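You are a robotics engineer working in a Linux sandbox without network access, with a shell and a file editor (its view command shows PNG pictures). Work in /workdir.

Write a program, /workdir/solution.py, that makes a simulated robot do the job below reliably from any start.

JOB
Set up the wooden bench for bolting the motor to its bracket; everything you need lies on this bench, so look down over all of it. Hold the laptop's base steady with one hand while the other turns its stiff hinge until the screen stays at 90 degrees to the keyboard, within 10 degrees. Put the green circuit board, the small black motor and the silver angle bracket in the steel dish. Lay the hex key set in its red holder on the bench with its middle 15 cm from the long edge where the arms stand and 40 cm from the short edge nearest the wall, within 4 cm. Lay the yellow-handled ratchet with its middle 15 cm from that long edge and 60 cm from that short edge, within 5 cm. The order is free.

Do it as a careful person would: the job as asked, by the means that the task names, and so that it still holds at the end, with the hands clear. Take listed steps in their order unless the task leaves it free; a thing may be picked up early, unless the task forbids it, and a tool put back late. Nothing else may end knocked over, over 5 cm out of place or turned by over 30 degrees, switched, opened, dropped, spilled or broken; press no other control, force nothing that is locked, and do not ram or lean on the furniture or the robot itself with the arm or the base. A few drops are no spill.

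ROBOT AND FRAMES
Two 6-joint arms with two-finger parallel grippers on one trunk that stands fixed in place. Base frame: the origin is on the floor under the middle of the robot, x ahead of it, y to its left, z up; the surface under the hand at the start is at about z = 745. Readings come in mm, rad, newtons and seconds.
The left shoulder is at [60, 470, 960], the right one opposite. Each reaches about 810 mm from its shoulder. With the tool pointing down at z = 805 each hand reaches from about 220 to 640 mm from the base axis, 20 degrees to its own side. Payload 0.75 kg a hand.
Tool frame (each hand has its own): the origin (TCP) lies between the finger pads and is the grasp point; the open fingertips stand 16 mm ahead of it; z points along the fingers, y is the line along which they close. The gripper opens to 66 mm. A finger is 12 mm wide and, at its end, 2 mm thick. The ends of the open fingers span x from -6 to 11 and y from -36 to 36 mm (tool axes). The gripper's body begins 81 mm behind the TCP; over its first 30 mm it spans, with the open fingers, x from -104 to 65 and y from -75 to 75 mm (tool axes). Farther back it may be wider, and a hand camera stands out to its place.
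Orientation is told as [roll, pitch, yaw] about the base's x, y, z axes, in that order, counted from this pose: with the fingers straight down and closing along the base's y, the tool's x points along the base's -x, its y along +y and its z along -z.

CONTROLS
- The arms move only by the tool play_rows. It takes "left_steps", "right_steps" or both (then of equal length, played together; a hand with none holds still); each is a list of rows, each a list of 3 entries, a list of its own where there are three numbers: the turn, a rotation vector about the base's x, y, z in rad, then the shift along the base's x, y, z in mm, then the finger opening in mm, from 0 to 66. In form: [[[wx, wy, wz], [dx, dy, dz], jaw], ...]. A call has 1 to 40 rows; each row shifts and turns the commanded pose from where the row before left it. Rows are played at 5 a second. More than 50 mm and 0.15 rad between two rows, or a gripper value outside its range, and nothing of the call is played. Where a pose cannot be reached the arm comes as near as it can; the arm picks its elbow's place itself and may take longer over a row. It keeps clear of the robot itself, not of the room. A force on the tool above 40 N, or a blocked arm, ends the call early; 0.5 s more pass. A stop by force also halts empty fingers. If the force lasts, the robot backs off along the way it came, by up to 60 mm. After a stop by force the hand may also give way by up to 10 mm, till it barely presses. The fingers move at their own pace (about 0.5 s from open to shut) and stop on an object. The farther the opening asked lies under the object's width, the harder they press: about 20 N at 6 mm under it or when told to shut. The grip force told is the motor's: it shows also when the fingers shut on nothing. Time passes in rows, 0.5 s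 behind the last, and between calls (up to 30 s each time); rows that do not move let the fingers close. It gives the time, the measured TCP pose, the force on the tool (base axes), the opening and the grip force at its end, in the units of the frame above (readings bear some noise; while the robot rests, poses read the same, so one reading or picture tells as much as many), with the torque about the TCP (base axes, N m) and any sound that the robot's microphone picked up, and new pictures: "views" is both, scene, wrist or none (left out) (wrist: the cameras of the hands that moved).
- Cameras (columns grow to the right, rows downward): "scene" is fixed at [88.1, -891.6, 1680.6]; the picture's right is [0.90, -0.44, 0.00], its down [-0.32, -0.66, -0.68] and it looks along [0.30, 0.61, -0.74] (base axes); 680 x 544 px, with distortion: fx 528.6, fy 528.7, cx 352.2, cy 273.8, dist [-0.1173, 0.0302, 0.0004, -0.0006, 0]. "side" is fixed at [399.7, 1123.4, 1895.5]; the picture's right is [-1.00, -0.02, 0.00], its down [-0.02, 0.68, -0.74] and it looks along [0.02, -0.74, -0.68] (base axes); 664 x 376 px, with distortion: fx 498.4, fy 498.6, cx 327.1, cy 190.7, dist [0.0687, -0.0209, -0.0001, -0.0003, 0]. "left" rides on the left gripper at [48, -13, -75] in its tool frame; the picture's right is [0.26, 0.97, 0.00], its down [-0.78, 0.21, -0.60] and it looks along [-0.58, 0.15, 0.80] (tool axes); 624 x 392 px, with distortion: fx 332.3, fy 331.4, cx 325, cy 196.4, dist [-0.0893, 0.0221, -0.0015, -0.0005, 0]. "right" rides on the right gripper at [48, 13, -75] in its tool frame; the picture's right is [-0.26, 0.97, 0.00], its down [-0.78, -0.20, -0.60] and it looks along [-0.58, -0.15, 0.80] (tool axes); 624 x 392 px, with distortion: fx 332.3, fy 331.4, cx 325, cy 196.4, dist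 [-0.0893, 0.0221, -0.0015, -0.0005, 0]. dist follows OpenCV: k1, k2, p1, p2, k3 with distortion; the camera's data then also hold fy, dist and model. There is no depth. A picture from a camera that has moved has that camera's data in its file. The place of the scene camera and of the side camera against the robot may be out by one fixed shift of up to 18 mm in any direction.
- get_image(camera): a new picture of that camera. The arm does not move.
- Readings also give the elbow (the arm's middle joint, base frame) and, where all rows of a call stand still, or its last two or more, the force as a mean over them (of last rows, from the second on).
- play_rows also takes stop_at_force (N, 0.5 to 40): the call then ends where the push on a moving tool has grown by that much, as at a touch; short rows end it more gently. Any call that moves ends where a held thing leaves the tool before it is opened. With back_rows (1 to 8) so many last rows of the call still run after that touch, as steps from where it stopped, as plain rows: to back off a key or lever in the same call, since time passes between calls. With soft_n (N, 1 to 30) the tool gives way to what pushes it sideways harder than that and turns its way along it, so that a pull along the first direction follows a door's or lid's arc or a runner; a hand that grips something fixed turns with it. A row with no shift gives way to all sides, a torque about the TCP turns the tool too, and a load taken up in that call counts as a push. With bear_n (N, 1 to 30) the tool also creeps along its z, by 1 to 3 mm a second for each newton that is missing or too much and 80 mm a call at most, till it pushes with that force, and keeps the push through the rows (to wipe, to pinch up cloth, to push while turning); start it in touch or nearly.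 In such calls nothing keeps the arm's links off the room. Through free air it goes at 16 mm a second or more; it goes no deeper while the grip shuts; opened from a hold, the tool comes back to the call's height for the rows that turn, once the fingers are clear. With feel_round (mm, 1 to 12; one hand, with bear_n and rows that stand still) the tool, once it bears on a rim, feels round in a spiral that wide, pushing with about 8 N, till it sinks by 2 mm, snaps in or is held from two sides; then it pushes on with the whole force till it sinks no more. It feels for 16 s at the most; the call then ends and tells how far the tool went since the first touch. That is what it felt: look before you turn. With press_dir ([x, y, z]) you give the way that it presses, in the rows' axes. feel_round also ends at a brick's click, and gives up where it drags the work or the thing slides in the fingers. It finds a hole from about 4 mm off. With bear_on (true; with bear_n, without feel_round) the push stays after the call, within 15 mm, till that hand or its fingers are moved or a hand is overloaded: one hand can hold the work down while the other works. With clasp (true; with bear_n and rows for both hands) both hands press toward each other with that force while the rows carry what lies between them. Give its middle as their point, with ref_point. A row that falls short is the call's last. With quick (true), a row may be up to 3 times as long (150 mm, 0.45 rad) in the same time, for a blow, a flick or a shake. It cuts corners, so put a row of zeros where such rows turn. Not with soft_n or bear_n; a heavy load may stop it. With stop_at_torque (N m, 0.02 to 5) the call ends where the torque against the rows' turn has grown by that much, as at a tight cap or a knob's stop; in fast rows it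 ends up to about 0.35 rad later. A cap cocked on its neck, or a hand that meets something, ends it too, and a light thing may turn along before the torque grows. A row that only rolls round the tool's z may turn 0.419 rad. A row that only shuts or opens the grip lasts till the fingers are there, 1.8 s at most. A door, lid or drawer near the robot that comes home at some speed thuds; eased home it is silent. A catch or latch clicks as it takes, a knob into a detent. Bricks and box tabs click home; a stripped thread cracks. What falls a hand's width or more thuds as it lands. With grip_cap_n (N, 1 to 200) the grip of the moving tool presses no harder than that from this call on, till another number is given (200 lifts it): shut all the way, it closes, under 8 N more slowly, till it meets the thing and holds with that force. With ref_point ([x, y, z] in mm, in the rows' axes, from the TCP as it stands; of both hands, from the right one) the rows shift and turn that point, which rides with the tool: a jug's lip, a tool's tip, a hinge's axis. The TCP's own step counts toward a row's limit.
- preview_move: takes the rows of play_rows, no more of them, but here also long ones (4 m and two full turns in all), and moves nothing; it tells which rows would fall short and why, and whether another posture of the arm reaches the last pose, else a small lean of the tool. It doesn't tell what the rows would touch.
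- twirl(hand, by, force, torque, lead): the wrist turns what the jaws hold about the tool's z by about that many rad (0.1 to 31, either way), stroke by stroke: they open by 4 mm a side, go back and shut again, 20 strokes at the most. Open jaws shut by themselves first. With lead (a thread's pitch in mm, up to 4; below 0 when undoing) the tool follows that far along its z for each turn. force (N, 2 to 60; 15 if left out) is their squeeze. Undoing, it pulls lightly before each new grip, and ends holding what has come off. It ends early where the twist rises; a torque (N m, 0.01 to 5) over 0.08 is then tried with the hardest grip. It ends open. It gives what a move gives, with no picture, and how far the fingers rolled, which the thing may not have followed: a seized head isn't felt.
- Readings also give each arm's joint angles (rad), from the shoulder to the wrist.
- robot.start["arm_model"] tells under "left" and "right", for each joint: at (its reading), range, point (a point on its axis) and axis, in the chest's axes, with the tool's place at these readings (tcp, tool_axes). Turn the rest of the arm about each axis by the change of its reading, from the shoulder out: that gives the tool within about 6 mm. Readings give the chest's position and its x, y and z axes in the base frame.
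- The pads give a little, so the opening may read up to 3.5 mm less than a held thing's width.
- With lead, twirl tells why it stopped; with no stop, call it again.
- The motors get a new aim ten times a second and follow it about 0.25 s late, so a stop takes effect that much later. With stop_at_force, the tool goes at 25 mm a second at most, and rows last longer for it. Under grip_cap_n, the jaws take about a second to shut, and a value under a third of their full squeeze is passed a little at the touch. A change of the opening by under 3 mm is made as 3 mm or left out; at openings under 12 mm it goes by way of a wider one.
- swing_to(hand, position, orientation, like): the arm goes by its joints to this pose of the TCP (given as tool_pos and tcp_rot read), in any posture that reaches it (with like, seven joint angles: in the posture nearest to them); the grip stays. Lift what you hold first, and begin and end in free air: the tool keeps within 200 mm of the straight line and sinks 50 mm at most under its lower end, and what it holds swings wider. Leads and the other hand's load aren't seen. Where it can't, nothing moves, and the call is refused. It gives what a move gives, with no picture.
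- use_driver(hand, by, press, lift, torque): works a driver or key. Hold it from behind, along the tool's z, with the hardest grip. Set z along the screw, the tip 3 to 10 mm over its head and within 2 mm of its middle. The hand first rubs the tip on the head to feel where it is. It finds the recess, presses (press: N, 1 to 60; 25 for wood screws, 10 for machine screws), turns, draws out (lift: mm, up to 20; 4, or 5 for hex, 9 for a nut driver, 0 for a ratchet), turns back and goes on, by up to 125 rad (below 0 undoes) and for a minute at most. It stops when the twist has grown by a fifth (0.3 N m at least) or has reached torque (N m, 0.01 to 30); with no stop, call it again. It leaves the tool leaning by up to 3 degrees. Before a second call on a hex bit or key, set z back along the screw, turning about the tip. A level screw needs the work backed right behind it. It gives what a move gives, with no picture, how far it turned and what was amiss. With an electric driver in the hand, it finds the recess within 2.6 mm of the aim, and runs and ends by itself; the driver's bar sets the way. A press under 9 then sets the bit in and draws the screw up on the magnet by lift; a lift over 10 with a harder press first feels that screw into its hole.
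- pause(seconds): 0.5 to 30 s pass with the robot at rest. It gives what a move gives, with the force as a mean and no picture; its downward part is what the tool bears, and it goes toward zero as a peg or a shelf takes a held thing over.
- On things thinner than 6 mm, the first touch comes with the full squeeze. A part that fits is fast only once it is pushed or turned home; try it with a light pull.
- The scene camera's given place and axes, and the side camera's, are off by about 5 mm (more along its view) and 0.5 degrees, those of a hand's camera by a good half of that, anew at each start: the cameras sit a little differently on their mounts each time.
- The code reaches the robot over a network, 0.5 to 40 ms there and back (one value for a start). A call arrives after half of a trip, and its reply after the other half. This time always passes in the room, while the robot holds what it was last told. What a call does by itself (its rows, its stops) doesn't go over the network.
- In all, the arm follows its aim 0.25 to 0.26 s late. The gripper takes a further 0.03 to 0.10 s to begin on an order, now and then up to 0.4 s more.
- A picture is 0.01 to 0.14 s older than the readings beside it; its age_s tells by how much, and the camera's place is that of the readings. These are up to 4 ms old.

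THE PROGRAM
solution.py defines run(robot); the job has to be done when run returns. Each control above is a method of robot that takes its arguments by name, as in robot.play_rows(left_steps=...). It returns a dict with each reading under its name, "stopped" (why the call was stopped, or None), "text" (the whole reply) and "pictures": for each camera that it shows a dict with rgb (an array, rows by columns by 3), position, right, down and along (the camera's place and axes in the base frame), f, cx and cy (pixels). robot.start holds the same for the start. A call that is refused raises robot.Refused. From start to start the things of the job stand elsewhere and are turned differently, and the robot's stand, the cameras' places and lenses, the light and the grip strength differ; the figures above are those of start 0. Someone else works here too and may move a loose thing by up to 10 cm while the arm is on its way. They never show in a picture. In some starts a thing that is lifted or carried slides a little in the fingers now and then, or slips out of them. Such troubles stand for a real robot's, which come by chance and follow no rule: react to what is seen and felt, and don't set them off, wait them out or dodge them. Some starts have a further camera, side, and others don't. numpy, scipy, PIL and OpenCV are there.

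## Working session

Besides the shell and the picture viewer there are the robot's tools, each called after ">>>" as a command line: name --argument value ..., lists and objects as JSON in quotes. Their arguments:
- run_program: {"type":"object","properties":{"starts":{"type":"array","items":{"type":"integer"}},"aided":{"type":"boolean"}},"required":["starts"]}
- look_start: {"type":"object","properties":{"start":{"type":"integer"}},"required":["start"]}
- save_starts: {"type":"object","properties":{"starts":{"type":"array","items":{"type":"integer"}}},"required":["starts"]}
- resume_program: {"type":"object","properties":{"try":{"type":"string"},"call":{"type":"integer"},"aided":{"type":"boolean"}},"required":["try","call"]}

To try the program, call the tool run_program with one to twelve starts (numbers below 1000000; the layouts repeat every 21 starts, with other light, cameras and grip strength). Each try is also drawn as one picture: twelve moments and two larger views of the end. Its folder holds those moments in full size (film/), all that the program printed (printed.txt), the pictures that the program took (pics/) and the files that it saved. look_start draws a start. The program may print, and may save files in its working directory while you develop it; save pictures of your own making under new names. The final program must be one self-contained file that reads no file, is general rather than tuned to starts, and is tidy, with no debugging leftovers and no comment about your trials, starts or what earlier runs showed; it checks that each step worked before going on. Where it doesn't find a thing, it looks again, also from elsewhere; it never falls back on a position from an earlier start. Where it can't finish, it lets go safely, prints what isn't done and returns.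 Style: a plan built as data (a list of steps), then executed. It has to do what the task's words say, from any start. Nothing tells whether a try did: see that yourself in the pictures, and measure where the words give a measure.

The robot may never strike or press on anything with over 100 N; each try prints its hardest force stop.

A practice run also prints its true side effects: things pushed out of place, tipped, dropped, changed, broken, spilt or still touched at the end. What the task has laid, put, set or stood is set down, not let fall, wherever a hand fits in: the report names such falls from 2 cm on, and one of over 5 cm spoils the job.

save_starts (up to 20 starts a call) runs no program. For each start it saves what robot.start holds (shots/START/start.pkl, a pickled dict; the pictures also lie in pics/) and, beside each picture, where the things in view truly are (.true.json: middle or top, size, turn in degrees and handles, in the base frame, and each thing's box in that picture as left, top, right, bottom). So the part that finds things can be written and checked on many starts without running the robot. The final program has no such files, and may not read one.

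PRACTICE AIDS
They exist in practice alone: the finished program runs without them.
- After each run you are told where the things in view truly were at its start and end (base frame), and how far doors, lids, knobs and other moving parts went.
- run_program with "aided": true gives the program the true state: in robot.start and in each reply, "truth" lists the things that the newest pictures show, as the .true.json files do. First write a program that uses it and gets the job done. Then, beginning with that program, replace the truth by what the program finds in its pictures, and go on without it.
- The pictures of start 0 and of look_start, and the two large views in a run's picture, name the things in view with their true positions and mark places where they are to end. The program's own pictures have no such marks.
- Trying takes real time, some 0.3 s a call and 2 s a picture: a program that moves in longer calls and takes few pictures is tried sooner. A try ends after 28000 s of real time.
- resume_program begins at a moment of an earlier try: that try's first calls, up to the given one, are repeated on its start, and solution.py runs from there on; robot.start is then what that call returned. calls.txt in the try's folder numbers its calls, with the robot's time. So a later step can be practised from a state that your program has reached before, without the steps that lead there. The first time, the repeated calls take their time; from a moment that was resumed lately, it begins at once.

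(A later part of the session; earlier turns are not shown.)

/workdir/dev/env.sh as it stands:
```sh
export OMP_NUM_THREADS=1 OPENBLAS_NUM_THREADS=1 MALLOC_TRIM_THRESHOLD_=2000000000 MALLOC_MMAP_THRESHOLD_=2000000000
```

>>> run_program --starts '[369,372,373,375,376,377,378,379,380,381,382,383]'

```text
start 369: the program ran to its end; ended at 529 s after 193 calls; force stops 0; side effects: none; picture: runs/040_start369/film.png
truly, at the start (base frame, mm): laptop middle [668.0, -111.0, 754.0], turned -4.0 degrees; laptop lid middle [654.0, -307.0, 857.0], turned to 130.3 degrees (shut 0.0, open 135.0); driver board middle [297.0, 40.0, 754.0], turned -2.0 degrees; steel parts dish middle [484.0, 144.0, 767.0], turned -123.0 degrees; stepper motor middle [214.0, -81.0, 774.0], turned -6.0 degrees; angle bracket middle [399.0, -101.0, 760.0], turned -116.0 degrees; hex key set middle [313.0, 181.0, 759.0], turned 111.0 degrees; packing bench top [475.0, -25.0, 745.0], turned -90.0 degrees; ratchet middle [257.0, -375.0, 761.0], turned -109.0 degrees; laptop power button middle [511.0, -200.0, 764.0], slid to -0.0 (shut 0.0, open 2.0)
truly, at the end (base frame, mm): laptop middle [668.0, -111.0, 754.0], turned -4.0 degrees; laptop lid middle [659.0, -234.0, 886.0], turned to 90.9 degrees (shut 0.0, open 135.0); driver board middle [479.0, 125.0, 758.0], turned 150.0 degrees; steel parts dish middle [483.0, 135.0, 767.0], turned -124.0 degrees; stepper motor middle [502.0, 157.0, 779.0], turned 150.0 degrees; angle bracket middle [466.0, 106.0, 779.0], turned -115.0 degrees; hex key set middle [301.0, 99.0, 759.0], turned 91.0 degrees; packing bench top [475.0, -25.0, 745.0], turned -90.0 degrees; ratchet middle [304.0, -97.0, 761.0], turned 120.0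 degrees
truly, parts that move: laptop lid turns from 0 (shut) to 135 (open) degrees: 130.3 at the start, 90.9 to 130.6 on the way, 90.9 at the end; laptop power button slides from 0 (shut) to 2 (open) mm: -0 at the start, -0 to -0 on the way, -0 at the end
put the circuit board in the dish: the circuit board is not where it was
put the motor in the dish: what the left hand held has slipped

start 372: the program ran to its end; ended at 417 s after 156 calls; force stops 0; side effects: none; picture: runs/040_start372/film.png
truly, at the start (base frame, mm): laptop middle [687.0, -221.0, 754.0], turned -91.0 degrees; laptop lid middle [490.0, -217.0, 857.0], turned to 130.3 degrees (shut 0.0, open 135.0); driver board middle [490.0, -123.0, 754.0], turned -77.0 degrees; steel parts dish middle [592.0, 113.0, 767.0], turned -5.0 degrees; stepper motor middle [343.0, -184.0, 774.0], turned -77.0 degrees; angle bracket middle [375.0, -18.0, 760.0], turned 22.0 degrees; hex key set middle [228.0, 27.0, 759.0], turned -76.0 degrees; packing bench top [525.0, -175.0, 745.0], turned -90.0 degrees; ratchet middle [406.0, -514.0, 761.0], turned 38.0 degrees
truly, at the end (base frame, mm): laptop middle [687.0, -221.0, 754.0], turned -91.0 degrees; laptop lid middle [565.0, -219.0, 886.0], turned to 90.7 degrees (shut 0.0, open 135.0); driver board middle [593.0, 122.0, 758.0], turned -87.0 degrees; steel parts dish middle [583.0, 122.0, 767.0], turned -3.0 degrees; stepper motor middle [555.0, 121.0, 779.0], turned 0.0 degrees; angle bracket middle [601.0, 116.0, 782.0], turned 2.0 degrees; hex key set middle [353.0, -55.0, 759.0], turned -86.0 degrees; packing bench top [525.0, -175.0, 745.0], turned -90.0 degrees; ratchet middle [356.0, -250.0, 761.0], turned -46.0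 degrees
truly, parts that move: laptop lid turns from 0 (shut) to 135 (open) degrees: 130.3 at the start, 90.7 to 130.5 on the way, 90.7 at the end; laptop power button slides from 0 (shut) to 2 (open) mm: -0 at the start, -0 to -0 on the way, -0 at the end

start 373: the program ran to its end; ended at 477 s after 160 calls; force stops 0; side effects: none; picture: runs/040_start373/film.png
truly, at the start (base frame, mm): laptop middle [634.0, -66.0, 754.0], turned -8.0 degrees; laptop lid middle [608.0, -261.0, 857.0], turned to 130.3 degrees (shut 0.0, open 135.0); driver board middle [356.0, 105.0, 754.0], turned -30.0 degrees; steel parts dish middle [441.0, 320.0, 767.0], turned 70.0 degrees; stepper motor middle [286.0, -231.0, 774.0], turned 9.0 degrees; angle bracket middle [252.0, 11.0, 760.0], turned -9.0 degrees; hex key set middle [252.0, 293.0, 759.0], turned -114.0 degrees; packing bench top [475.0, -25.0, 745.0], turned -90.0 degrees; ratchet middle [438.0, -414.0, 761.0], turned 122.0 degrees; laptop power button middle [472.0, -145.0, 764.0], slid to -0.0 (shut 0.0, open 2.0)
truly, at the end (base frame, mm): laptop middle [634.0, -66.0, 754.0], turned -8.0 degrees; laptop lid middle [619.0, -182.0, 886.0], turned to 88.1 degrees (shut 0.0, open 135.0); driver board middle [442.0, 332.0, 758.0], turned 3.0 degrees; steel parts dish middle [442.0, 322.0, 767.0], turned 74.0 degrees; stepper motor middle [444.0, 294.0, 779.0], turned -177.0 degrees; angle bracket middle [433.0, 342.0, 782.0], turned -89.0 degrees; hex key set middle [297.0, 96.0, 759.0], turned -105.0 degrees; packing bench top [475.0, -25.0, 745.0], turned -90.0 degrees; ratchet middle [306.0, -98.0, 761.0], turned 60.0 degrees
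truly, parts that move: laptop lid turns from 0 (shut) to 135 (open) degrees: 130.3 at the start, 88.1 to 130.6 on the way, 88.1 at the end; laptop power button slides from 0 (shut) to 2 (open) mm: -0 at the start, -0 to -0 on the way, -0 at the end

start 375: the program ran to its end; ended at 399 s after 137 calls; force stops 1, the hardest at 40 N; side effects: none; picture: runs/040_start375/film.png
truly, at the start (base frame, mm): laptop middle [646.0, -160.0, 754.0], turned -82.0 degrees; laptop lid middle [451.0, -187.0, 857.0], turned to 130.3 degrees (shut 0.0, open 135.0); driver board middle [368.0, -15.0, 754.0], turned 27.0 degrees; steel parts dish middle [443.0, 271.0, 767.0], turned -123.0 degrees; stepper motor middle [313.0, -101.0, 774.0], turned 20.0 degrees; angle bracket middle [382.0, -103.0, 760.0], turned -53.0 degrees; hex key set middle [289.0, 177.0, 759.0], turned -91.0 degrees; ratchet middle [320.0, -318.0, 761.0], turned 5.0 degrees
truly, at the end (base frame, mm): laptop middle [646.0, -160.0, 754.0], turned -82.0 degrees; laptop lid middle [523.0, -177.0, 886.0], turned to 91.7 degrees (shut 0.0, open 135.0); driver board middle [437.0, 278.0, 758.0], turned -134.0 degrees; steel parts dish middle [443.0, 271.0, 767.0], turned -123.0 degrees; stepper motor middle [465.0, 253.0, 779.0], turned 46.0 degrees; angle bracket middle [438.0, 284.0, 782.0], turned 45.0 degrees; hex key set middle [299.0, -13.0, 759.0], turned -90.0 degrees; packing bench top [475.0, -125.0, 745.0], turned -90.0 degrees; ratchet middle [299.0, -206.0, 761.0], turned -60.0 degrees
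truly, parts that move: laptop lid turns from 0 (shut) to 135 (open) degrees: 130.3 at the start, 91.7 to 130.5 on the way, 91.7 at the end; laptop power button slides from 0 (shut) to 2 (open) mm: -0 at the start, -0 to -0 on the way, -0 at the end

start 376: the program ran to its end; ended at 526 s after 180 calls; force stops 1, the hardest at 40 N; side effects: none; picture: runs/040_start376/film.png
truly, at the start (base frame, mm): laptop middle [630.0, -130.0, 754.0], turned -90.0 degrees; laptop lid middle [433.0, -130.0, 857.0], turned to 130.3 degrees (shut 0.0, open 135.0); driver board middle [255.0, -15.0, 754.0], turned -142.0 degrees; steel parts dish middle [436.0, 175.0, 767.0], turned 72.0 degrees; stepper motor middle [288.0, -230.0, 774.0], turned -68.0 degrees; angle bracket middle [455.0, 2.0, 760.0], turned 9.0 degrees; hex key set middle [247.0, 189.0, 759.0], turned 111.0 degrees; packing bench top [525.0, -125.0, 745.0], turned -90.0 degrees; ratchet middle [340.0, -420.0, 761.0], turned -98.0 degrees
truly, at the end (base frame, mm): laptop middle [630.0, -130.0, 754.0], turned -90.0 degrees; laptop lid middle [506.0, -130.0, 886.0], turned to 91.7 degrees (shut 0.0, open 135.0); driver board middle [449.0, 172.0, 758.0], turned -90.0 degrees; steel parts dish middle [439.0, 172.0, 767.0], turned 72.0 degrees; stepper motor middle [410.0, 170.0, 779.0], turned 0.0 degrees; angle bracket middle [454.0, 172.0, 782.0], turned -89.0 degrees; hex key set middle [349.0, -2.0, 759.0], turned -56.0 degrees; packing bench top [525.0, -125.0, 745.0], turned -90.0 degrees; ratchet middle [354.0, -200.0, 761.0], turned -44.0 degrees
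truly, parts that move: laptop lid turns from 0 (shut) to 135 (open) degrees: 130.3 at the start, 91.7 to 130.5 on the way, 91.7 at the end; laptop power button slides from 0 (shut) to 2 (open) mm: -0 at the start, -0 to -0 on the way, -0 at the end
put the motor in the dish: the motor is not where it was

start 377: the program ran to its end; ended at 477 s after 179 calls; force stops 1, the hardest at 40 N; side effects: none; picture: runs/040_start377/film.png
truly, at the start (base frame, mm): laptop middle [668.0, -114.0, 754.0], turned -72.0 degrees; laptop lid middle [481.0, -174.0, 857.0], turned to 130.3 degrees (shut 0.0, open 135.0); driver board middle [345.0, 40.0, 754.0], turned -51.0 degrees; steel parts dish middle [455.0, 218.0, 767.0], turned 115.0 degrees; stepper motor middle [223.0, -161.0, 774.0], turned -87.0 degrees; angle bracket middle [309.0, -174.0, 760.0], turned 141.0 degrees; hex key set middle [294.0, 307.0, 759.0], turned -5.0 degrees; packing bench top [475.0, -125.0, 745.0], turned -90.0 degrees; ratchet middle [390.0, -429.0, 761.0], turned 33.0 degrees
truly, at the end (base frame, mm): laptop middle [668.0, -114.0, 754.0], turned -72.0 degrees; laptop lid middle [554.0, -150.0, 887.0], turned to 89.3 degrees (shut 0.0, open 135.0); driver board middle [452.0, 206.0, 760.0], turned -1.0 degrees; steel parts dish middle [452.0, 217.0, 767.0], turned 115.0 degrees; stepper motor middle [447.0, 246.0, 779.0], turned -89.0 degrees; angle bracket middle [450.0, 183.0, 782.0], turned 89.0 degrees; hex key set middle [307.0, -9.0, 759.0], turned -92.0 degrees; packing bench top [475.0, -125.0, 745.0], turned -90.0 degrees; ratchet middle [300.0, -206.0, 761.0], turned -60.0 degrees
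truly, parts that move: laptop lid turns from 0 (shut) to 135 (open) degrees: 130.3 at the start, 89.3 to 130.5 on the way, 89.3 at the end
put the motor in the dish: the motor lies otherwise than planned

start 378: the program ran to its end; ended at 496 s after 176 calls; force stops 0; side effects: none; picture: runs/040_start378/film.png
truly, at the start (base frame, mm): laptop middle [671.0, -146.0, 754.0], turned -78.0 degrees; laptop lid middle [479.0, -188.0, 857.0], turned to 130.3 degrees (shut 0.0, open 135.0); driver board middle [365.0, 43.0, 754.0], turned -126.0 degrees; steel parts dish middle [535.0, 221.0, 767.0], turned -14.0 degrees; stepper motor middle [417.0, -145.0, 774.0], turned 14.0 degrees; angle bracket middle [470.0, -75.0, 760.0], turned 93.0 degrees; hex key set middle [251.0, 92.0, 759.0], turned -9.0 degrees; packing bench top [525.0, -75.0, 745.0], turned -90.0 degrees; ratchet middle [410.0, -452.0, 761.0], turned 154.0 degrees
truly, at the end (base frame, mm): laptop middle [671.0, -146.0, 754.0], turned -78.0 degrees; laptop lid middle [548.0, -173.0, 886.0], turned to 92.4 degrees (shut 0.0, open 135.0); driver board middle [524.0, 206.0, 760.0], turned 150.0 degrees; steel parts dish middle [530.0, 217.0, 767.0], turned -12.0 degrees; stepper motor middle [545.0, 240.0, 779.0], turned -120.0 degrees; angle bracket middle [526.0, 201.0, 784.0], turned 150.0 degrees; hex key set middle [351.0, 48.0, 759.0], turned 90.0 degrees; packing bench top [525.0, -75.0, 745.0], turned -90.0 degrees; ratchet middle [351.0, -150.0, 761.0], turned -44.0 degrees
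truly, parts that move: laptop lid turns from 0 (shut) to 135 (open) degrees: 130.3 at the start, 92.4 to 130.5 on the way, 92.4 at the end; laptop power button slides from 0 (shut) to 2 (open) mm: -0 at the start, -0 to -0 on the way, -0 at the end

start 379: the program ran to its end; ended at 487 s after 181 calls; force stops 0; side effects: none; picture: runs/040_start379/film.png
truly, at the start (base frame, mm): laptop middle [671.0, -120.0, 754.0], turned -124.0 degrees; laptop lid middle [508.0, -10.0, 857.0], turned to 130.3 degrees (shut 0.0, open 135.0); driver board middle [367.0, 38.0, 754.0], turned -120.0 degrees; steel parts dish middle [566.0, 217.0, 767.0], turned -175.0 degrees; stepper motor middle [276.0, -322.0, 774.0], turned -157.0 degrees; angle bracket middle [263.0, -99.0, 760.0], turned -153.0 degrees; hex key set middle [362.0, 302.0, 759.0], turned 55.0 degrees; packing bench top [525.0, -125.0, 745.0], turned -90.0 degrees; ratchet middle [356.0, -417.0, 761.0], turned 74.0 degrees
truly, at the end (base frame, mm): laptop middle [671.0, -120.0, 754.0], turned -124.0 degrees; laptop lid middle [574.0, -54.0, 887.0], turned to 88.4 degrees (shut 0.0, open 135.0); driver board middle [563.0, 220.0, 758.0], turned 62.0 degrees; steel parts dish middle [567.0, 215.0, 767.0], turned -174.0 degrees; stepper motor middle [593.0, 199.0, 779.0], turned -120.0 degrees; angle bracket middle [560.0, 218.0, 782.0], turned 60.0 degrees; hex key set middle [353.0, -5.0, 759.0], turned 60.0 degrees; packing bench top [525.0, -125.0, 745.0], turned -90.0 degrees; ratchet middle [352.0, -198.0, 761.0], turned 135.0 degrees
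truly, parts that move: laptop lid turns from 0 (shut) to 135 (open) degrees: 130.3 at the start, 88.4 to 130.5 on the way, 88.4 at the end
put the motor in the dish: the motor lies otherwise than planned

start 380: the program ran to its end; ended at 508 s after 196 calls; force stops 0; side effects: none; picture: runs/040_start380/film.png
truly, at the start (base frame, mm): laptop middle [715.0, -204.0, 754.0], turned -94.0 degrees; laptop lid middle [519.0, -191.0, 857.0], turned to 130.3 degrees (shut 0.0, open 135.0); driver board middle [357.0, -182.0, 754.0], turned 80.0 degrees; steel parts dish middle [553.0, 153.0, 767.0], turned 111.0 degrees; stepper motor middle [450.0, -321.0, 774.0], turned 113.0 degrees; angle bracket middle [505.0, -254.0, 760.0], turned 92.0 degrees; hex key set middle [343.0, 40.0, 759.0], turned -52.0 degrees; packing bench top [575.0, -225.0, 745.0], turned -90.0 degrees; ratchet middle [325.0, -471.0, 761.0], turned 165.0 degrees
truly, at the end (base frame, mm): laptop middle [715.0, -204.0, 754.0], turned -94.0 degrees; laptop lid middle [589.0, -196.0, 886.0], turned to 92.5 degrees (shut 0.0, open 135.0); driver board middle [542.0, 153.0, 758.0], turned -90.0 degrees; steel parts dish middle [553.0, 153.0, 767.0], turned 111.0 degrees; stepper motor middle [582.0, 151.0, 779.0], turned 91.0 degrees; angle bracket middle [536.0, 146.0, 782.0], turned 0.0 degrees; hex key set middle [404.0, -102.0, 759.0], turned -76.0 degrees; packing bench top [575.0, -225.0, 745.0], turned -90.0 degrees; ratchet middle [398.0, -301.0, 761.0], turned -150.0 degrees
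truly, parts that move: laptop lid turns from 0 (shut) to 135 (open) degrees: 130.3 at the start, 92.5 to 130.5 on the way, 92.5 at the end; laptop power button slides from 0 (shut) to 2 (open) mm: -0 at the start, -0 to -0 on the way, -0 at the end

start 381: the program ran to its end; ended at 435 s after 157 calls; force stops 0; side effects: none; picture: runs/040_start381/film.png
truly, at the start (base frame, mm): laptop middle [695.0, -172.0, 754.0], turned -8.0 degrees; laptop lid middle [667.0, -367.0, 857.0], turned to 130.3 degrees (shut 0.0, open 135.0); driver board middle [402.0, 41.0, 754.0], turned -158.0 degrees; steel parts dish middle [391.0, 235.0, 767.0], turned -157.0 degrees; stepper motor middle [459.0, -267.0, 774.0], turned 68.0 degrees; angle bracket middle [450.0, -91.0, 760.0], turned -25.0 degrees; hex key set middle [274.0, 43.0, 759.0], turned -154.0 degrees; packing bench top [525.0, -125.0, 745.0], turned -90.0 degrees; ratchet middle [475.0, -532.0, 761.0], turned -70.0 degrees
truly, at the end (base frame, mm): laptop middle [695.0, -172.0, 754.0], turned -8.0 degrees; laptop lid middle [678.0, -292.0, 886.0], turned to 90.3 degrees (shut 0.0, open 135.0); driver board middle [379.0, 234.0, 758.0], turned 106.0 degrees; steel parts dish middle [389.0, 236.0, 767.0], turned -156.0 degrees; stepper motor middle [419.0, 243.0, 779.0], turned -164.0 degrees; angle bracket middle [374.0, 219.0, 782.0], turned 16.0 degrees; hex key set middle [356.0, -2.0, 759.0], turned -59.0 degrees; packing bench top [525.0, -125.0, 745.0], turned -90.0 degrees; ratchet middle [354.0, -198.0, 761.0], turned -135.0 degrees
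truly, parts that move: laptop lid turns from 0 (shut) to 135 (open) degrees: 130.3 at the start, 90.3 to 130.6 on the way, 90.3 at the end; laptop power button slides from 0 (shut) to 2 (open) mm: -0 at the start, -0 to -0 on the way, -0 at the end

start 382: the program ran to its end; ended at 479 s after 180 calls; force stops 0; side effects: none; picture: runs/040_start382/film.png
truly, at the start (base frame, mm): laptop middle [669.0, -113.0, 754.0], turned -8.0 degrees; laptop lid middle [641.0, -308.0, 857.0], turned to 130.3 degrees (shut 0.0, open 135.0); driver board middle [370.0, 81.0, 754.0], turned -39.0 degrees; steel parts dish middle [548.0, 253.0, 767.0], turned 147.0 degrees; stepper motor middle [375.0, -264.0, 774.0], turned -124.0 degrees; angle bracket middle [390.0, -163.0, 760.0], turned 70.0 degrees; hex key set middle [230.0, 274.0, 759.0], turned -74.0 degrees; packing bench top [525.0, -75.0, 745.0], turned -90.0 degrees; ratchet middle [391.0, -413.0, 761.0], turned 38.0 degrees; laptop power button middle [506.0, -191.0, 764.0], slid to -0.0 (shut 0.0, open 2.0)
truly, at the end (base frame, mm): laptop middle [669.0, -113.0, 754.0], turned -8.0 degrees; laptop lid middle [652.0, -234.0, 886.0], turned to 90.8 degrees (shut 0.0, open 135.0); driver board middle [548.0, 236.0, 760.0], turned -3.0 degrees; steel parts dish middle [549.0, 249.0, 767.0], turned 147.0 degrees; stepper motor middle [555.0, 277.0, 779.0], turned -1.0 degrees; angle bracket middle [551.0, 225.0, 785.0], turned 89.0 degrees; hex key set middle [353.0, 48.0, 759.0], turned 51.0 degrees; packing bench top [525.0, -75.0, 745.0], turned -90.0 degrees; ratchet middle [354.0, -142.0, 761.0], turned 60.0 degrees
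truly, parts that move: laptop lid turns from 0 (shut) to 135 (open) degrees: 130.3 at the start, 90.8 to 130.6 on the way, 90.8 at the end; laptop power button slides from 0 (shut) to 2 (open) mm: -0 at the start, -0 to -0 on the way, -0 at the end

start 383: the program ran to its end; ended at 390 s after 137 calls; force stops 0; side effects: none; picture: runs/040_start383/film.png
truly, at the start (base frame, mm): laptop middle [665.0, 128.0, 754.0], turned -10.0 degrees; laptop lid middle [633.0, -66.0, 857.0], turned to 130.3 degrees (shut 0.0, open 135.0); driver board middle [384.0, 286.0, 754.0], turned -28.0 degrees; steel parts dish middle [513.0, 389.0, 767.0], turned -92.0 degrees; stepper motor middle [422.0, 36.0, 774.0], turned -77.0 degrees; angle bracket middle [381.0, -30.0, 760.0], turned 102.0 degrees; hex key set middle [260.0, 225.0, 759.0], turned 54.0 degrees; packing bench top [525.0, 25.0, 745.0], turned -90.0 degrees; ratchet middle [501.0, -353.0, 761.0], turned 103.0 degrees
truly, at the end (base frame, mm): laptop middle [665.0, 128.0, 754.0], turned -10.0 degrees; laptop lid middle [645.0, 5.0, 886.0], turned to 91.8 degrees (shut 0.0, open 135.0); driver board middle [514.0, 379.0, 758.0], turned 0.0 degrees; steel parts dish middle [514.0, 388.0, 767.0], turned -92.0 degrees; stepper motor middle [514.0, 417.0, 779.0], turned 0.0 degrees; angle bracket middle [520.0, 370.0, 782.0], turned 90.0 degrees; hex key set middle [361.0, 142.0, 759.0], turned 60.0 degrees; packing bench top [525.0, 25.0, 745.0], turned -90.0 degrees; ratchet middle [357.0, -60.0, 761.0], turned -45.0 degrees
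truly, parts that move: laptop lid turns from 0 (shut) to 135 (open) degrees: 130.3 at the start, 91.8 to 130.5 on the way, 91.8 at the end; laptop power button slides from 0 (shut) to 2 (open) mm: -0 at the start, -0 to -0 on the way, -0 at the end
```

```bash
cd /workdir; . dev/env.sh; for s in 369 375 376 377; do echo == $s; ls runs/040_start$s/pics | grep png | grep -v -E "scene|side" | sed 's/.png//' | tr '\n' ' '; echo; awk '{d=$2-p; p=$2; if($4=="play_rows") printf "%s:%.1f ", $1,d; else printf "| "}' runs/040_start$s/calls.txt; echo; done; grep -c . runs/040_start375/printed.txt; grep -v -E "^[0-9]+ [0-9.]+ s (play_rows|get_image)$" runs/040_start37[567]/calls.txt | head
```

```text
== 369
000_left 000_right 010_left 014_right 023_left 031_right 047_left 049_left 054_left 058_right 062_left 064_left 072_left 081_left 085_right 087_right 104_right 108_left 110_left 125_left 128_right 132_left 134_left 142_left 150_left 154_right 156_right 164_right 172_right 176_left 178_left 193_left 196_right 198_right 214_right 
1:5.2 2:3.7 | | | | 7:19.6 | 9:4.0 10:4.2 | 12:14.1 13:1.5 14:1.6 15:4.5 | | | 19:2.7 20:1.7 21:2.5 22:10.1 | 24:7.4 | | 27:21.0 28:6.4 29:2.3 30:1.7 31:4.6 | | 34:25.4 | 36:3.5 | 38:4.6 | | 41:4.0 | 43:5.2 44:4.4 | 46:13.6 47:3.7 | 49:3.1 | 51:2.9 52:1.5 53:1.3 54:1.3 55:2.2 56:6.3 | 58:2.5 59:1.9 60:1.7 61:1.3 62:2.2 63:2.1 64:1.3 | 66:5.7 67:3.8 | 69:5.5 | 71:2.6 72:1.5 73:1.4 74:1.3 75:2.1 76:3.1 77:1.7 78:1.6 79:1.5 80:1.7 81:2.6 82:2.1 83:2.1 84:1.3 | 86:6.2 87:3.4 | 89:2.6 | 91:2.5 92:1.5 93:1.5 94:1.3 95:3.0 96:3.5 97:1.1 98:1.9 99:1.5 100:3.6 | | 103:4.0 | 105:3.6 106:4.4 | 108:5.8 109:3.7 | 111:3.1 | 113:2.8 114:1.5 115:1.3 116:1.4 117:2.1 118:8.0 | 120:2.6 121:2.1 122:1.9 123:1.3 124:2.2 125:1.9 126:1.7 | 128:6.7 129:4.4 | 131:3.1 | 133:2.7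 134:1.5 135:1.4 136:1.3 137:2.1 138:4.8 | 140:2.5 141:1.7 142:2.3 143:1.3 144:2.2 145:2.1 146:1.5 | 148:10.9 149:3.0 | 151:2.6 | 153:2.5 154:1.5 155:1.5 156:1.4 157:2.1 158:2.1 159:1.7 160:1.5 161:2.0 162:2.1 163:2.1 164:2.2 165:1.3 | 167:7.1 168:3.0 | 170:3.9 | 172:4.0 173:1.5 174:1.4 175:1.3 176:1.9 177:6.4 178:1.6 179:1.5 180:1.7 181:1.7 182:1.4 183:2.1 184:2.1 185:1.3 | 187:7.6 | | | | | | 
== 375
000_left 000_right 010_left 014_right 022_right 029_left 047_left 049_left 058_left 067_left 069_left 071_left 081_left 090_left 092_left 094_left 103_left 113_left 115_left 117_left 133_left 136_right 139_right 155_right 
1:5.6 2:3.7 | | | | 7:19.9 | 9:3.1 10:5.4 | 12:17.9 13:1.5 14:3.6 | | | 18:2.6 19:1.5 20:2.6 21:4.8 | 23:7.3 | | 26:19.2 27:1.3 28:4.4 29:2.2 30:1.9 31:8.3 | | 34:25.6 | 36:4.0 | 38:2.7 39:1.6 40:1.5 41:1.4 42:2.1 43:7.3 | 45:2.9 46:1.9 47:1.8 48:1.1 49:2.1 50:2.0 51:1.3 | 53:6.1 | 55:2.9 | 57:2.6 58:1.5 59:1.6 60:1.5 61:2.2 62:1.1 63:6.3 | 65:2.5 66:2.0 67:2.0 68:2.1 69:2.0 70:2.1 71:1.4 | 73:4.8 | 75:3.4 | 77:3.0 78:1.5 79:1.6 80:1.3 81:2.2 82:8.9 | 84:2.8 85:2.0 86:1.7 87:1.5 88:2.2 89:2.2 90:2.1 91:1.6 | 93:11.0 | 95:3.1 | 97:2.6 98:1.5 99:1.6 100:1.3 101:2.1 102:3.0 103:1.5 104:1.8 105:1.7 106:1.4 107:2.1 108:2.2 109:1.3 | 111:6.9 112:3.5 | 114:5.2 | 116:4.1 117:1.6 118:1.5 119:1.4 120:2.1 121:3.1 122:1.8 123:1.5 124:1.6 125:1.7 126:1.3 127:2.2 128:2.1 129:1.4 | 131:7.9 | | | | | | 
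== 376
000_left 000_right 010_left 014_right 019_left 023_right 027_left 032_right 039_right 046_left 061_left 063_left 071_left 080_left 083_right 085_right 101_right 105_left 110_left 113_right 117_left 119_left 128_left 136_left 139_left 141_left 150_left 159_left 162_left 164_left 179_left 182_right 185_right 201_right 
1:5.1 2:3.7 | | | | 7:19.2 | 9:3.4 10:4.8 | 12:15.7 13:5.1 | 15:7.0 16:4.6 | 18:10.2 19:5.0 | 21:4.7 22:6.4 | 24:9.6 25:1.5 26:4.2 | | | 30:2.7 31:1.6 32:2.5 33:5.2 | 35:7.3 | | 38:20.2 39:4.5 40:2.2 41:1.9 42:13.2 | | 45:24.8 | 47:2.8 | 49:2.8 50:1.5 51:1.3 52:1.4 53:2.1 54:4.3 | 56:3.0 57:1.9 58:2.1 59:1.4 60:2.1 61:2.1 62:1.4 | 64:7.3 65:3.3 | 67:2.9 | 69:3.0 70:1.7 71:1.6 72:1.3 73:2.1 74:3.5 75:1.6 76:1.5 77:2.0 78:1.5 79:2.1 80:2.2 81:1.3 | 83:4.9 84:3.8 | 86:4.3 | | 89:3.7 | 91:3.8 92:3.8 | 94:11.3 95:3.7 | 97:2.9 | 99:2.5 100:1.5 101:1.4 102:1.3 103:2.1 104:1.2 105:4.3 | 107:2.6 108:1.9 109:1.9 110:1.2 111:2.1 112:1.9 113:1.4 | 115:6.9 | 117:2.7 | 119:2.6 120:1.5 121:1.3 122:1.4 123:2.1 124:10.2 125:1.1 | 127:2.6 128:1.7 129:1.7 130:1.6 131:1.1 132:2.1 133:2.2 134:1.5 | 136:10.1 | 138:2.7 | 140:2.4 141:1.5 142:1.3 143:1.4 144:2.1 145:6.3 146:1.7 147:1.6 148:1.9 149:1.3 150:2.3 151:2.1 152:1.3 | 154:8.9 155:6.4 | 157:3.7 | 159:3.7 160:1.5 161:1.6 162:1.3 163:2.0 164:3.3 165:1.5 166:1.5 167:1.8 168:1.5 169:2.2 170:2.1 171:2.2 172:1.4 | 174:7.2 | | | | | | 
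== 377
000_left 000_right 010_left 014_right 023_left 030_right 046_left 048_left 056_left 066_left 069_right 072_right 089_right 092_left 095_left 097_left 106_left 115_left 118_right 120_right 136_right 139_left 141_left 149_left 158_left 160_left 162_left 178_left 181_right 183_right 199_right 
1:6.0 2:3.8 | | | | 7:20.2 | 9:4.0 10:5.2 | 12:14.1 13:1.5 14:1.6 15:5.1 | | | 19:2.3 20:1.7 21:2.5 22:4.9 | 24:7.7 | | 27:19.7 28:4.8 29:2.1 30:2.1 31:6.3 | | 34:25.8 | 36:3.9 | 38:3.1 39:1.5 40:1.5 41:1.3 42:2.1 43:4.1 | 45:2.7 46:1.7 47:1.7 48:2.2 49:2.1 50:2.1 51:1.3 | 53:6.2 54:4.0 | 56:4.2 | 58:2.8 59:1.5 60:1.3 61:1.3 62:2.1 63:4.1 64:1.7 65:1.5 66:1.9 67:1.5 68:1.3 69:2.1 70:2.2 71:1.3 | 73:5.6 74:3.4 | 76:4.7 | 78:2.6 | 80:2.4 81:1.6 82:1.3 83:1.3 84:2.1 85:1.3 86:4.9 | 88:3.2 89:1.9 90:1.7 91:2.2 92:2.1 93:1.9 94:2.2 | 96:8.4 97:3.1 | 99:3.0 | 101:2.8 102:1.5 103:1.4 104:1.3 105:1.9 106:3.0 107:1.7 108:1.5 109:1.7 110:1.3 111:2.1 112:2.1 113:1.6 | 115:4.4 116:6.1 | 118:3.0 | 120:3.1 121:1.6 122:1.6 123:1.3 124:2.1 125:4.7 | 127:2.6 128:2.1 129:1.7 130:2.2 131:2.1 132:1.9 133:1.5 | 135:9.1 | 137:2.8 | 139:2.6 140:1.7 141:1.5 142:1.3 143:2.1 144:4.6 145:1.5 146:1.7 147:1.7 148:1.8 149:2.1 150:2.1 151:1.3 | 153:6.3 154:3.7 | 156:4.0 | 158:3.7 159:1.5 160:1.5 161:1.3 162:2.1 163:4.1 164:1.7 165:1.7 166:1.9 167:1.4 168:1.3 169:2.0 170:2.1 171:1.3 | 173:7.4 | | | | | | 
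0
```

```bash
cd /workdir; . dev/env.sh; python - <<'EOF'
import cv2,numpy as np
fs=['369/pics/172_right','377/pics/115_left','375/pics/113_left','376/pics/159_left']
ims=[]
for n in fs:
    im=cv2.imread('runs/040_start'+n+'.png'); cv2.putText(im,n,(5,20),0,.7,(0,0,255),2); ims.append(im)
cv2.imwrite('dev/m.png',np.vstack([np.hstack(ims[i:i+2]) for i in (0,2)]))
EOF
```

```text
(no output)
```

View /workdir/dev/m.png

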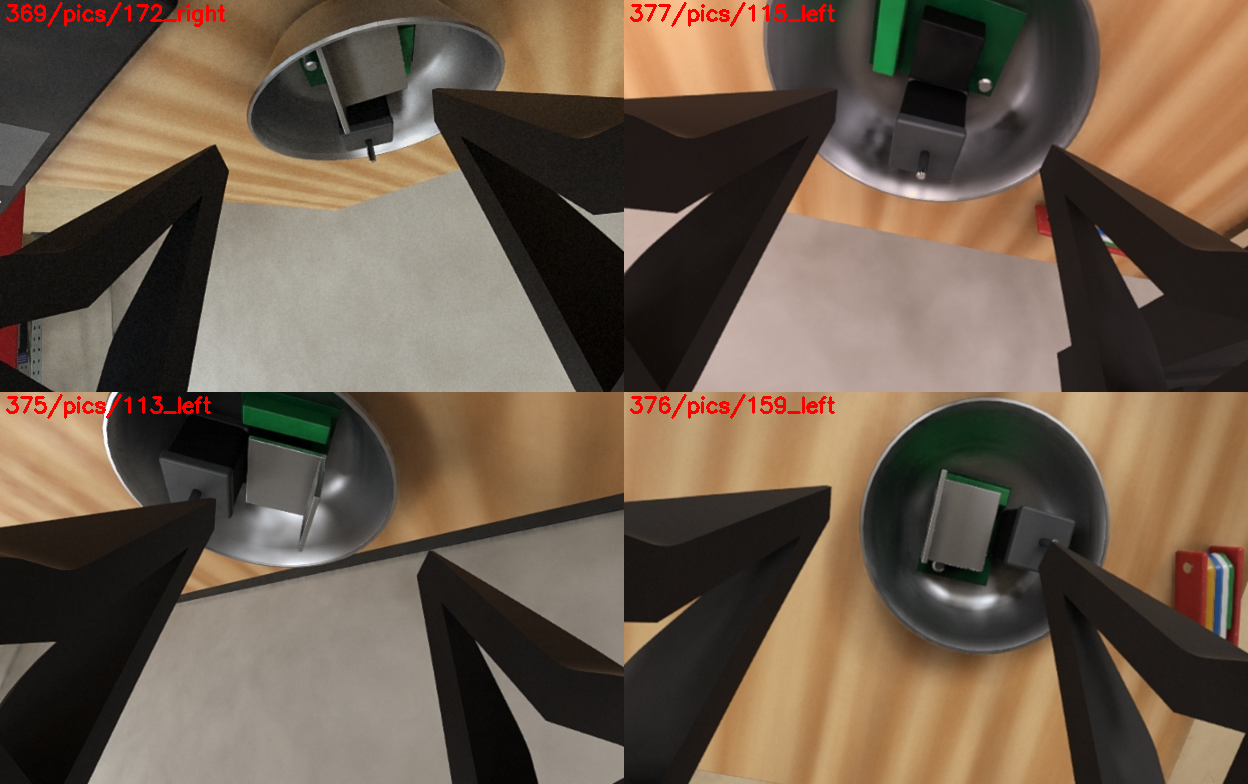

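View /workdir/runs/040_start377/pics/158_left.png

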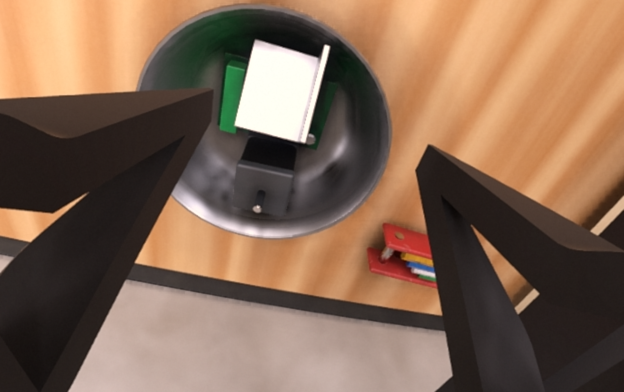

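>>> run_program --starts '[384,385,386,387,388,389,391,392,458]'

```text
start 384: the program ran to its end; ended at 393 s after 135 calls; force stops 0; side effects: none; picture: runs/041_start384/film.png
truly, at the start (base frame, mm): laptop middle [606.0, -140.0, 754.0], turned -90.0 degrees; laptop lid middle [409.0, -141.0, 857.0], turned to 130.3 degrees (shut 0.0, open 135.0); driver board middle [288.0, 7.0, 754.0], turned 90.0 degrees; steel parts dish middle [481.0, 279.0, 767.0], turned 2.0 degrees; stepper motor middle [331.0, -82.0, 774.0], turned -132.0 degrees; angle bracket middle [358.0, 11.0, 760.0], turned 2.0 degrees; hex key set middle [265.0, 230.0, 759.0], turned 175.0 degrees; packing bench top [525.0, -75.0, 745.0], turned -90.0 degrees; ratchet middle [394.0, -325.0, 761.0], turned 65.0 degrees
truly, at the end (base frame, mm): laptop middle [606.0, -140.0, 754.0], turned -90.0 degrees; laptop lid middle [481.0, -141.0, 886.0], turned to 92.2 degrees (shut 0.0, open 135.0); driver board middle [488.0, 267.0, 758.0], turned -165.0 degrees; steel parts dish middle [484.0, 277.0, 767.0], turned 2.0 degrees; stepper motor middle [476.0, 306.0, 779.0], turned 14.0 degrees; angle bracket middle [488.0, 256.0, 782.0], turned -74.0 degrees; hex key set middle [352.0, 49.0, 759.0], turned -91.0 degrees; packing bench top [525.0, -75.0, 745.0], turned -90.0 degrees; ratchet middle [354.0, -148.0, 761.0], turned -61.0 degrees
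truly, parts that move: laptop lid turns from 0 (shut) to 135 (open) degrees: 130.3 at the start, 92.2 to 130.5 on the way, 92.2 at the end; laptop power button slides from 0 (shut) to 2 (open) mm: -0 at the start, -0 to -0 on the way, -0 at the end

start 385: the program ran to its end; ended at 529 s after 200 calls; force stops 0; side effects: none; picture: runs/041_start385/film.png
truly, at the start (base frame, mm): laptop middle [630.0, -130.0, 754.0], turned -90.0 degrees; laptop lid middle [433.0, -130.0, 857.0], turned to 130.3 degrees (shut 0.0, open 135.0); driver board middle [252.0, -52.0, 754.0], turned 36.0 degrees; steel parts dish middle [538.0, 217.0, 767.0], turned -126.0 degrees; stepper motor middle [364.0, -269.0, 774.0], turned 93.0 degrees; angle bracket middle [393.0, -179.0, 760.0], turned 128.0 degrees; hex key set middle [290.0, 147.0, 759.0], turned -101.0 degrees; packing bench top [525.0, -125.0, 745.0], turned -90.0 degrees; ratchet middle [435.0, -386.0, 761.0], turned 151.0 degrees
truly, at the end (base frame, mm): laptop middle [630.0, -130.0, 754.0], turned -90.0 degrees; laptop lid middle [506.0, -130.0, 886.0], turned to 91.8 degrees (shut 0.0, open 135.0); driver board middle [537.0, 205.0, 760.0], turned 150.0 degrees; steel parts dish middle [539.0, 215.0, 767.0], turned -125.0 degrees; stepper motor middle [559.0, 237.0, 779.0], turned 150.0 degrees; angle bracket middle [526.0, 183.0, 781.0], turned 155.0 degrees; hex key set middle [357.0, -16.0, 759.0], turned -60.0 degrees; packing bench top [525.0, -125.0, 745.0], turned -90.0 degrees; ratchet middle [349.0, -205.0, 761.0], turned -45.0 degrees
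truly, parts that move: laptop lid turns from 0 (shut) to 135 (open) degrees: 130.3 at the start, 91.8 to 130.5 on the way, 91.8 at the end; laptop power button slides from 0 (shut) to 2 (open) mm: -0 at the start, -0 to -0 on the way, -0 at the end
lay the ratchet at its place: what the right hand held has slipped
lay the ratchet at its place: the ratchet lies otherwise than planned

start 386: the program ran to its end; ended at 516 s after 195 calls; force stops 0; side effects: none; picture: runs/041_start386/film.png
truly, at the start (base frame, mm): laptop middle [702.0, -234.0, 754.0], turned -93.0 degrees; laptop lid middle [506.0, -223.0, 857.0], turned to 130.3 degrees (shut 0.0, open 135.0); driver board middle [418.0, -27.0, 754.0], turned 92.0 degrees; steel parts dish middle [430.0, 197.0, 767.0], turned -10.0 degrees; stepper motor middle [479.0, -345.0, 774.0], turned 59.0 degrees; angle bracket middle [354.0, -226.0, 760.0], turned 48.0 degrees; hex key set middle [289.0, 110.0, 759.0], turned 111.0 degrees; ratchet middle [299.0, -422.0, 761.0], turned -56.0 degrees
truly, at the end (base frame, mm): laptop middle [702.0, -234.0, 754.0], turned -93.0 degrees; laptop lid middle [583.0, -227.0, 887.0], turned to 89.1 degrees (shut 0.0, open 135.0); driver board middle [425.0, 184.0, 758.0], turned 152.0 degrees; steel parts dish middle [431.0, 193.0, 767.0], turned -9.0 degrees; stepper motor middle [445.0, 218.0, 779.0], turned -28.0 degrees; angle bracket middle [432.0, 169.0, 782.0], turned 62.0 degrees; hex key set middle [347.0, -52.0, 759.0], turned -46.0 degrees; packing bench top [525.0, -175.0, 745.0], turned -90.0 degrees; ratchet middle [354.0, -249.0, 761.0], turned -44.0 degrees
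truly, parts that move: laptop lid turns from 0 (shut) to 135 (open) degrees: 130.3 at the start, 89.1 to 130.5 on the way, 89.1 at the end; laptop power button slides from 0 (shut) to 2 (open) mm: -0 at the start, -0 to -0 on the way, -0 at the end
put the circuit board in the dish: the circuit board is not where it was
put the motor in the dish: the motor lies otherwise than planned

start 387: the program ran to its end; ended at 402 s after 139 calls; force stops 0; side effects: none; picture: runs/041_start387/film.png
truly, at the start (base frame, mm): laptop middle [647.0, 103.0, 754.0], turned -8.0 degrees; laptop lid middle [621.0, -92.0, 857.0], turned to 130.3 degrees (shut 0.0, open 135.0); driver board middle [293.0, 289.0, 754.0], turned -25.0 degrees; steel parts dish middle [461.0, 428.0, 767.0], turned 164.0 degrees; stepper motor middle [270.0, -109.0, 774.0], turned -16.0 degrees; angle bracket middle [225.0, 86.0, 760.0], turned 166.0 degrees; hex key set middle [286.0, 430.0, 759.0], turned -97.0 degrees; packing bench top [475.0, 75.0, 745.0], turned -90.0 degrees; ratchet middle [488.0, -273.0, 761.0], turned 3.0 degrees
truly, at the end (base frame, mm): laptop middle [647.0, 103.0, 754.0], turned -8.0 degrees; laptop lid middle [631.0, -17.0, 886.0], turned to 90.1 degrees (shut 0.0, open 135.0); driver board middle [454.0, 437.0, 758.0], turned -137.0 degrees; steel parts dish middle [461.0, 428.0, 767.0], turned 164.0 degrees; stepper motor middle [482.0, 411.0, 779.0], turned 44.0 degrees; angle bracket middle [462.0, 443.0, 782.0], turned 44.0 degrees; hex key set middle [297.0, 198.0, 759.0], turned 74.0 degrees; packing bench top [475.0, 75.0, 745.0], turned -90.0 degrees; ratchet middle [302.0, 4.0, 761.0], turned 60.0 degrees
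truly, parts that move: laptop lid turns from 0 (shut) to 135 (open) degrees: 130.3 at the start, 90.1 to 130.6 on the way, 90.1 at the end; laptop power button slides from 0 (shut) to 2 (open) mm: -0 at the start, -0 to -0 on the way, -0 at the end

start 388: the program ran to its end; ended at 493 s after 176 calls; force stops 0; side effects: none; picture: runs/041_start388/film.png
truly, at the start (base frame, mm): laptop middle [606.0, -92.0, 754.0], turned -174.0 degrees; laptop lid middle [587.0, 104.0, 857.0], turned to 130.3 degrees (shut 0.0, open 135.0); driver board middle [223.0, -11.0, 754.0], turned -136.0 degrees; steel parts dish middle [461.0, 178.0, 767.0], turned -89.0 degrees; stepper motor middle [225.0, -223.0, 774.0], turned -35.0 degrees; angle bracket middle [360.0, -81.0, 760.0], turned -163.0 degrees; hex key set middle [254.0, 214.0, 759.0], turned -17.0 degrees; packing bench top [475.0, -125.0, 745.0], turned -90.0 degrees; ratchet middle [281.0, -356.0, 761.0], turned -36.0 degrees
truly, at the end (base frame, mm): laptop middle [606.0, -92.0, 754.0], turned -174.0 degrees; laptop lid middle [594.0, 30.0, 886.0], turned to 90.6 degrees (shut 0.0, open 135.0); driver board middle [456.0, 168.0, 758.0], turned 150.0 degrees; steel parts dish middle [461.0, 178.0, 767.0], turned -88.0 degrees; stepper motor middle [479.0, 198.0, 779.0], turned 59.0 degrees; angle bracket middle [466.0, 156.0, 782.0], turned 60.0 degrees; hex key set middle [302.0, -3.0, 759.0], turned 90.0 degrees; packing bench top [475.0, -125.0, 745.0], turned -90.0 degrees; ratchet middle [302.0, -201.0, 761.0], turned 60.0 degrees
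truly, parts that move: laptop lid turns from 0 (shut) to 135 (open) degrees: 130.3 at the start, 90.6 to 130.6 on the way, 90.6 at the end; laptop power button slides from 0 (shut) to 2 (open) mm: -0 at the start, -0 to -0 on the way, -0 at the end
put the circuit board in the dish: the circuit board lies otherwise than planned

start 389: the program ran to its end; ended at 496 s after 184 calls; force stops 0; side effects: none; picture: runs/041_start389/film.png
truly, at the start (base frame, mm): laptop middle [612.0, -245.0, 754.0], turned -87.0 degrees; laptop lid middle [415.0, -254.0, 857.0], turned to 130.3 degrees (shut 0.0, open 135.0); driver board middle [310.0, -30.0, 754.0], turned -83.0 degrees; steel parts dish middle [418.0, 280.0, 767.0], turned -170.0 degrees; stepper motor middle [385.0, -174.0, 774.0], turned -113.0 degrees; angle bracket middle [395.0, -84.0, 760.0], turned -139.0 degrees; hex key set middle [317.0, 124.0, 759.0], turned -109.0 degrees; packing bench top [475.0, -125.0, 745.0], turned -90.0 degrees; ratchet middle [306.0, -402.0, 761.0], turned -30.0 degrees
truly, at the end (base frame, mm): laptop middle [612.0, -245.0, 754.0], turned -87.0 degrees; laptop lid middle [491.0, -251.0, 886.0], turned to 90.0 degrees (shut 0.0, open 135.0); driver board middle [412.0, 288.0, 758.0], turned -135.0 degrees; steel parts dish middle [418.0, 280.0, 767.0], turned -170.0 degrees; stepper motor middle [440.0, 259.0, 779.0], turned -46.0 degrees; angle bracket middle [414.0, 293.0, 782.0], turned 45.0 degrees; hex key set middle [302.0, -3.0, 759.0], turned -90.0 degrees; packing bench top [475.0, -125.0, 745.0], turned -90.0 degrees; ratchet middle [302.0, -195.0, 761.0], turned 59.0 degrees
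truly, parts that move: laptop lid turns from 0 (shut) to 135 (open) degrees: 130.3 at the start, 89.9 to 130.6 on the way, 90 at the end; laptop power button slides from 0 (shut) to 2 (open) mm: -0 at the start, -0 to -0 on the way, -0 at the end
put the motor in the dish: the motor lies otherwise than planned
put the motor in the dish: the motor lies otherwise than planned

start 391: the program ran to its end; ended at 468 s after 177 calls; force stops 0; side effects: none; picture: runs/041_start391/film.png
truly, at the start (base frame, mm): laptop middle [670.0, -123.0, 754.0], turned -180.0 degrees; laptop lid middle [669.0, 74.0, 857.0], turned to 130.3 degrees (shut 0.0, open 135.0); driver board middle [380.0, -45.0, 754.0], turned -33.0 degrees; steel parts dish middle [497.0, 333.0, 767.0], turned 29.0 degrees; stepper motor middle [425.0, -254.0, 774.0], turned -109.0 degrees; angle bracket middle [371.0, -160.0, 760.0], turned 53.0 degrees; hex key set middle [296.0, 308.0, 759.0], turned -52.0 degrees; packing bench top [525.0, -75.0, 745.0], turned -90.0 degrees; ratchet middle [406.0, -389.0, 761.0], turned 172.0 degrees
truly, at the end (base frame, mm): laptop middle [670.0, -123.0, 754.0], turned -180.0 degrees; laptop lid middle [670.0, -6.0, 886.0], turned to 88.1 degrees (shut 0.0, open 135.0); driver board middle [489.0, 333.0, 758.0], turned 90.0 degrees; steel parts dish middle [498.0, 333.0, 767.0], turned 29.0 degrees; stepper motor middle [528.0, 332.0, 781.0], turned -180.0 degrees; angle bracket middle [484.0, 339.0, 782.0], turned -180.0 degrees; hex key set middle [350.0, 44.0, 759.0], turned -120.0 degrees; packing bench top [525.0, -75.0, 745.0], turned -90.0 degrees; ratchet middle [354.0, -153.0, 761.0], turned -120.0 degrees
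truly, parts that move: laptop lid turns from 0 (shut) to 135 (open) degrees: 130.3 at the start, 88.1 to 130.5 on the way, 88.1 at the end; laptop power button slides from 0 (shut) to 2 (open) mm: -0 at the start, -0 to -0 on the way, -0 at the end

start 392: the program ran to its end; ended at 432 s after 159 calls; force stops 0; side effects: none; picture: runs/041_start392/film.png
truly, at the start (base frame, mm): laptop middle [647.0, -150.0, 754.0], turned 164.0 degrees; laptop lid middle [700.0, 39.0, 857.0], turned to 130.3 degrees (shut 0.0, open 135.0); driver board middle [374.0, -22.0, 754.0], turned -23.0 degrees; steel parts dish middle [466.0, 281.0, 767.0], turned 49.0 degrees; stepper motor middle [362.0, -281.0, 774.0], turned 150.0 degrees; angle bracket middle [277.0, -66.0, 760.0], turned -110.0 degrees; hex key set middle [241.0, 354.0, 759.0], turned 70.0 degrees; packing bench top [475.0, -75.0, 745.0], turned -90.0 degrees; ratchet middle [348.0, -497.0, 761.0], turned 82.0 degrees
truly, at the end (base frame, mm): laptop middle [647.0, -150.0, 754.0], turned 164.0 degrees; laptop lid middle [680.0, -32.0, 886.0], turned to 90.7 degrees (shut 0.0, open 135.0); driver board middle [460.0, 272.0, 758.0], turned 149.0 degrees; steel parts dish middle [465.0, 281.0, 767.0], turned 48.0 degrees; stepper motor middle [480.0, 306.0, 779.0], turned 59.0 degrees; angle bracket middle [467.0, 257.0, 782.0], turned 60.0 degrees; hex key set middle [298.0, 45.0, 759.0], turned 86.0 degrees; packing bench top [475.0, -75.0, 745.0], turned -90.0 degrees; ratchet middle [308.0, -145.0, 761.0], turned 60.0 degrees
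truly, parts that move: laptop lid turns from 0 (shut) to 135 (open) degrees: 130.3 at the start, 90.7 to 130.6 on the way, 90.7 at the end; laptop power button slides from 0 (shut) to 2 (open) mm: -0 at the start, -0 to -0 on the way, -0 at the end
put the circuit board in the dish: the circuit board lies otherwise than planned

start 458: the program ran to its end; ended at 881 s after 304 calls; force stops 5, the hardest at 40 N; side effects: none; picture: runs/041_start458/film.png
truly, at the start (base frame, mm): laptop middle [641.0, 296.0, 754.0], turned -130.0 degrees; laptop lid middle [489.0, 421.0, 857.0], turned to 130.3 degrees (shut 0.0, open 135.0); driver board middle [392.0, 201.0, 754.0], turned 29.0 degrees; steel parts dish middle [329.0, 390.0, 767.0], turned -120.0 degrees; stepper motor middle [435.0, -22.0, 774.0], turned -93.0 degrees; angle bracket middle [486.0, 110.0, 760.0], turned -6.0 degrees; hex key set middle [234.0, 104.0, 759.0], turned -174.0 degrees; packing bench top [566.0, 177.0, 745.0], turned -45.0 degrees; ratchet middle [629.0, -133.0, 761.0], turned -45.0 degrees
truly, at the end (base frame, mm): laptop middle [636.0, 275.0, 754.0], turned -131.0 degrees; laptop lid middle [546.0, 353.0, 887.0], turned to 89.4 degrees (shut 0.0, open 135.0); driver board middle [325.0, 372.0, 759.0], turned 152.0 degrees; steel parts dish middle [328.0, 381.0, 767.0], turned -121.0 degrees; stepper motor middle [348.0, 400.0, 779.0], turned -27.0 degrees; angle bracket middle [323.0, 366.0, 784.0], turned -118.0 degrees; hex key set middle [354.0, 140.0, 759.0], turned 135.0 degrees; packing bench top [566.0, 177.0, 745.0], turned -45.0 degrees; ratchet middle [503.0, 1.0, 761.0], turned 1.0 degrees
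truly, parts that move: laptop lid turns from 0 (shut) to 135 (open) degrees: 130.3 at the start, 89.4 to 135 on the way, 89.4 at the end; laptop power button slides from 0 (shut) to 2 (open) mm: -0 at the start, -0 to -0 on the way, -0 at the end
turn the laptop's screen to 90 degrees: the right hand was stopped: stopped in row 6 (right hand): the force on the tool passed its limit at 40 N (the readings are from after the stop); the commanded pose is now the measured one
turn the laptop's screen to 90 degrees: the right hand was stopped: stopped in row 5 (right hand): the force on the tool passed its limit at 40 N (the readings are from after the stop); the commanded pose is now the measured one
```

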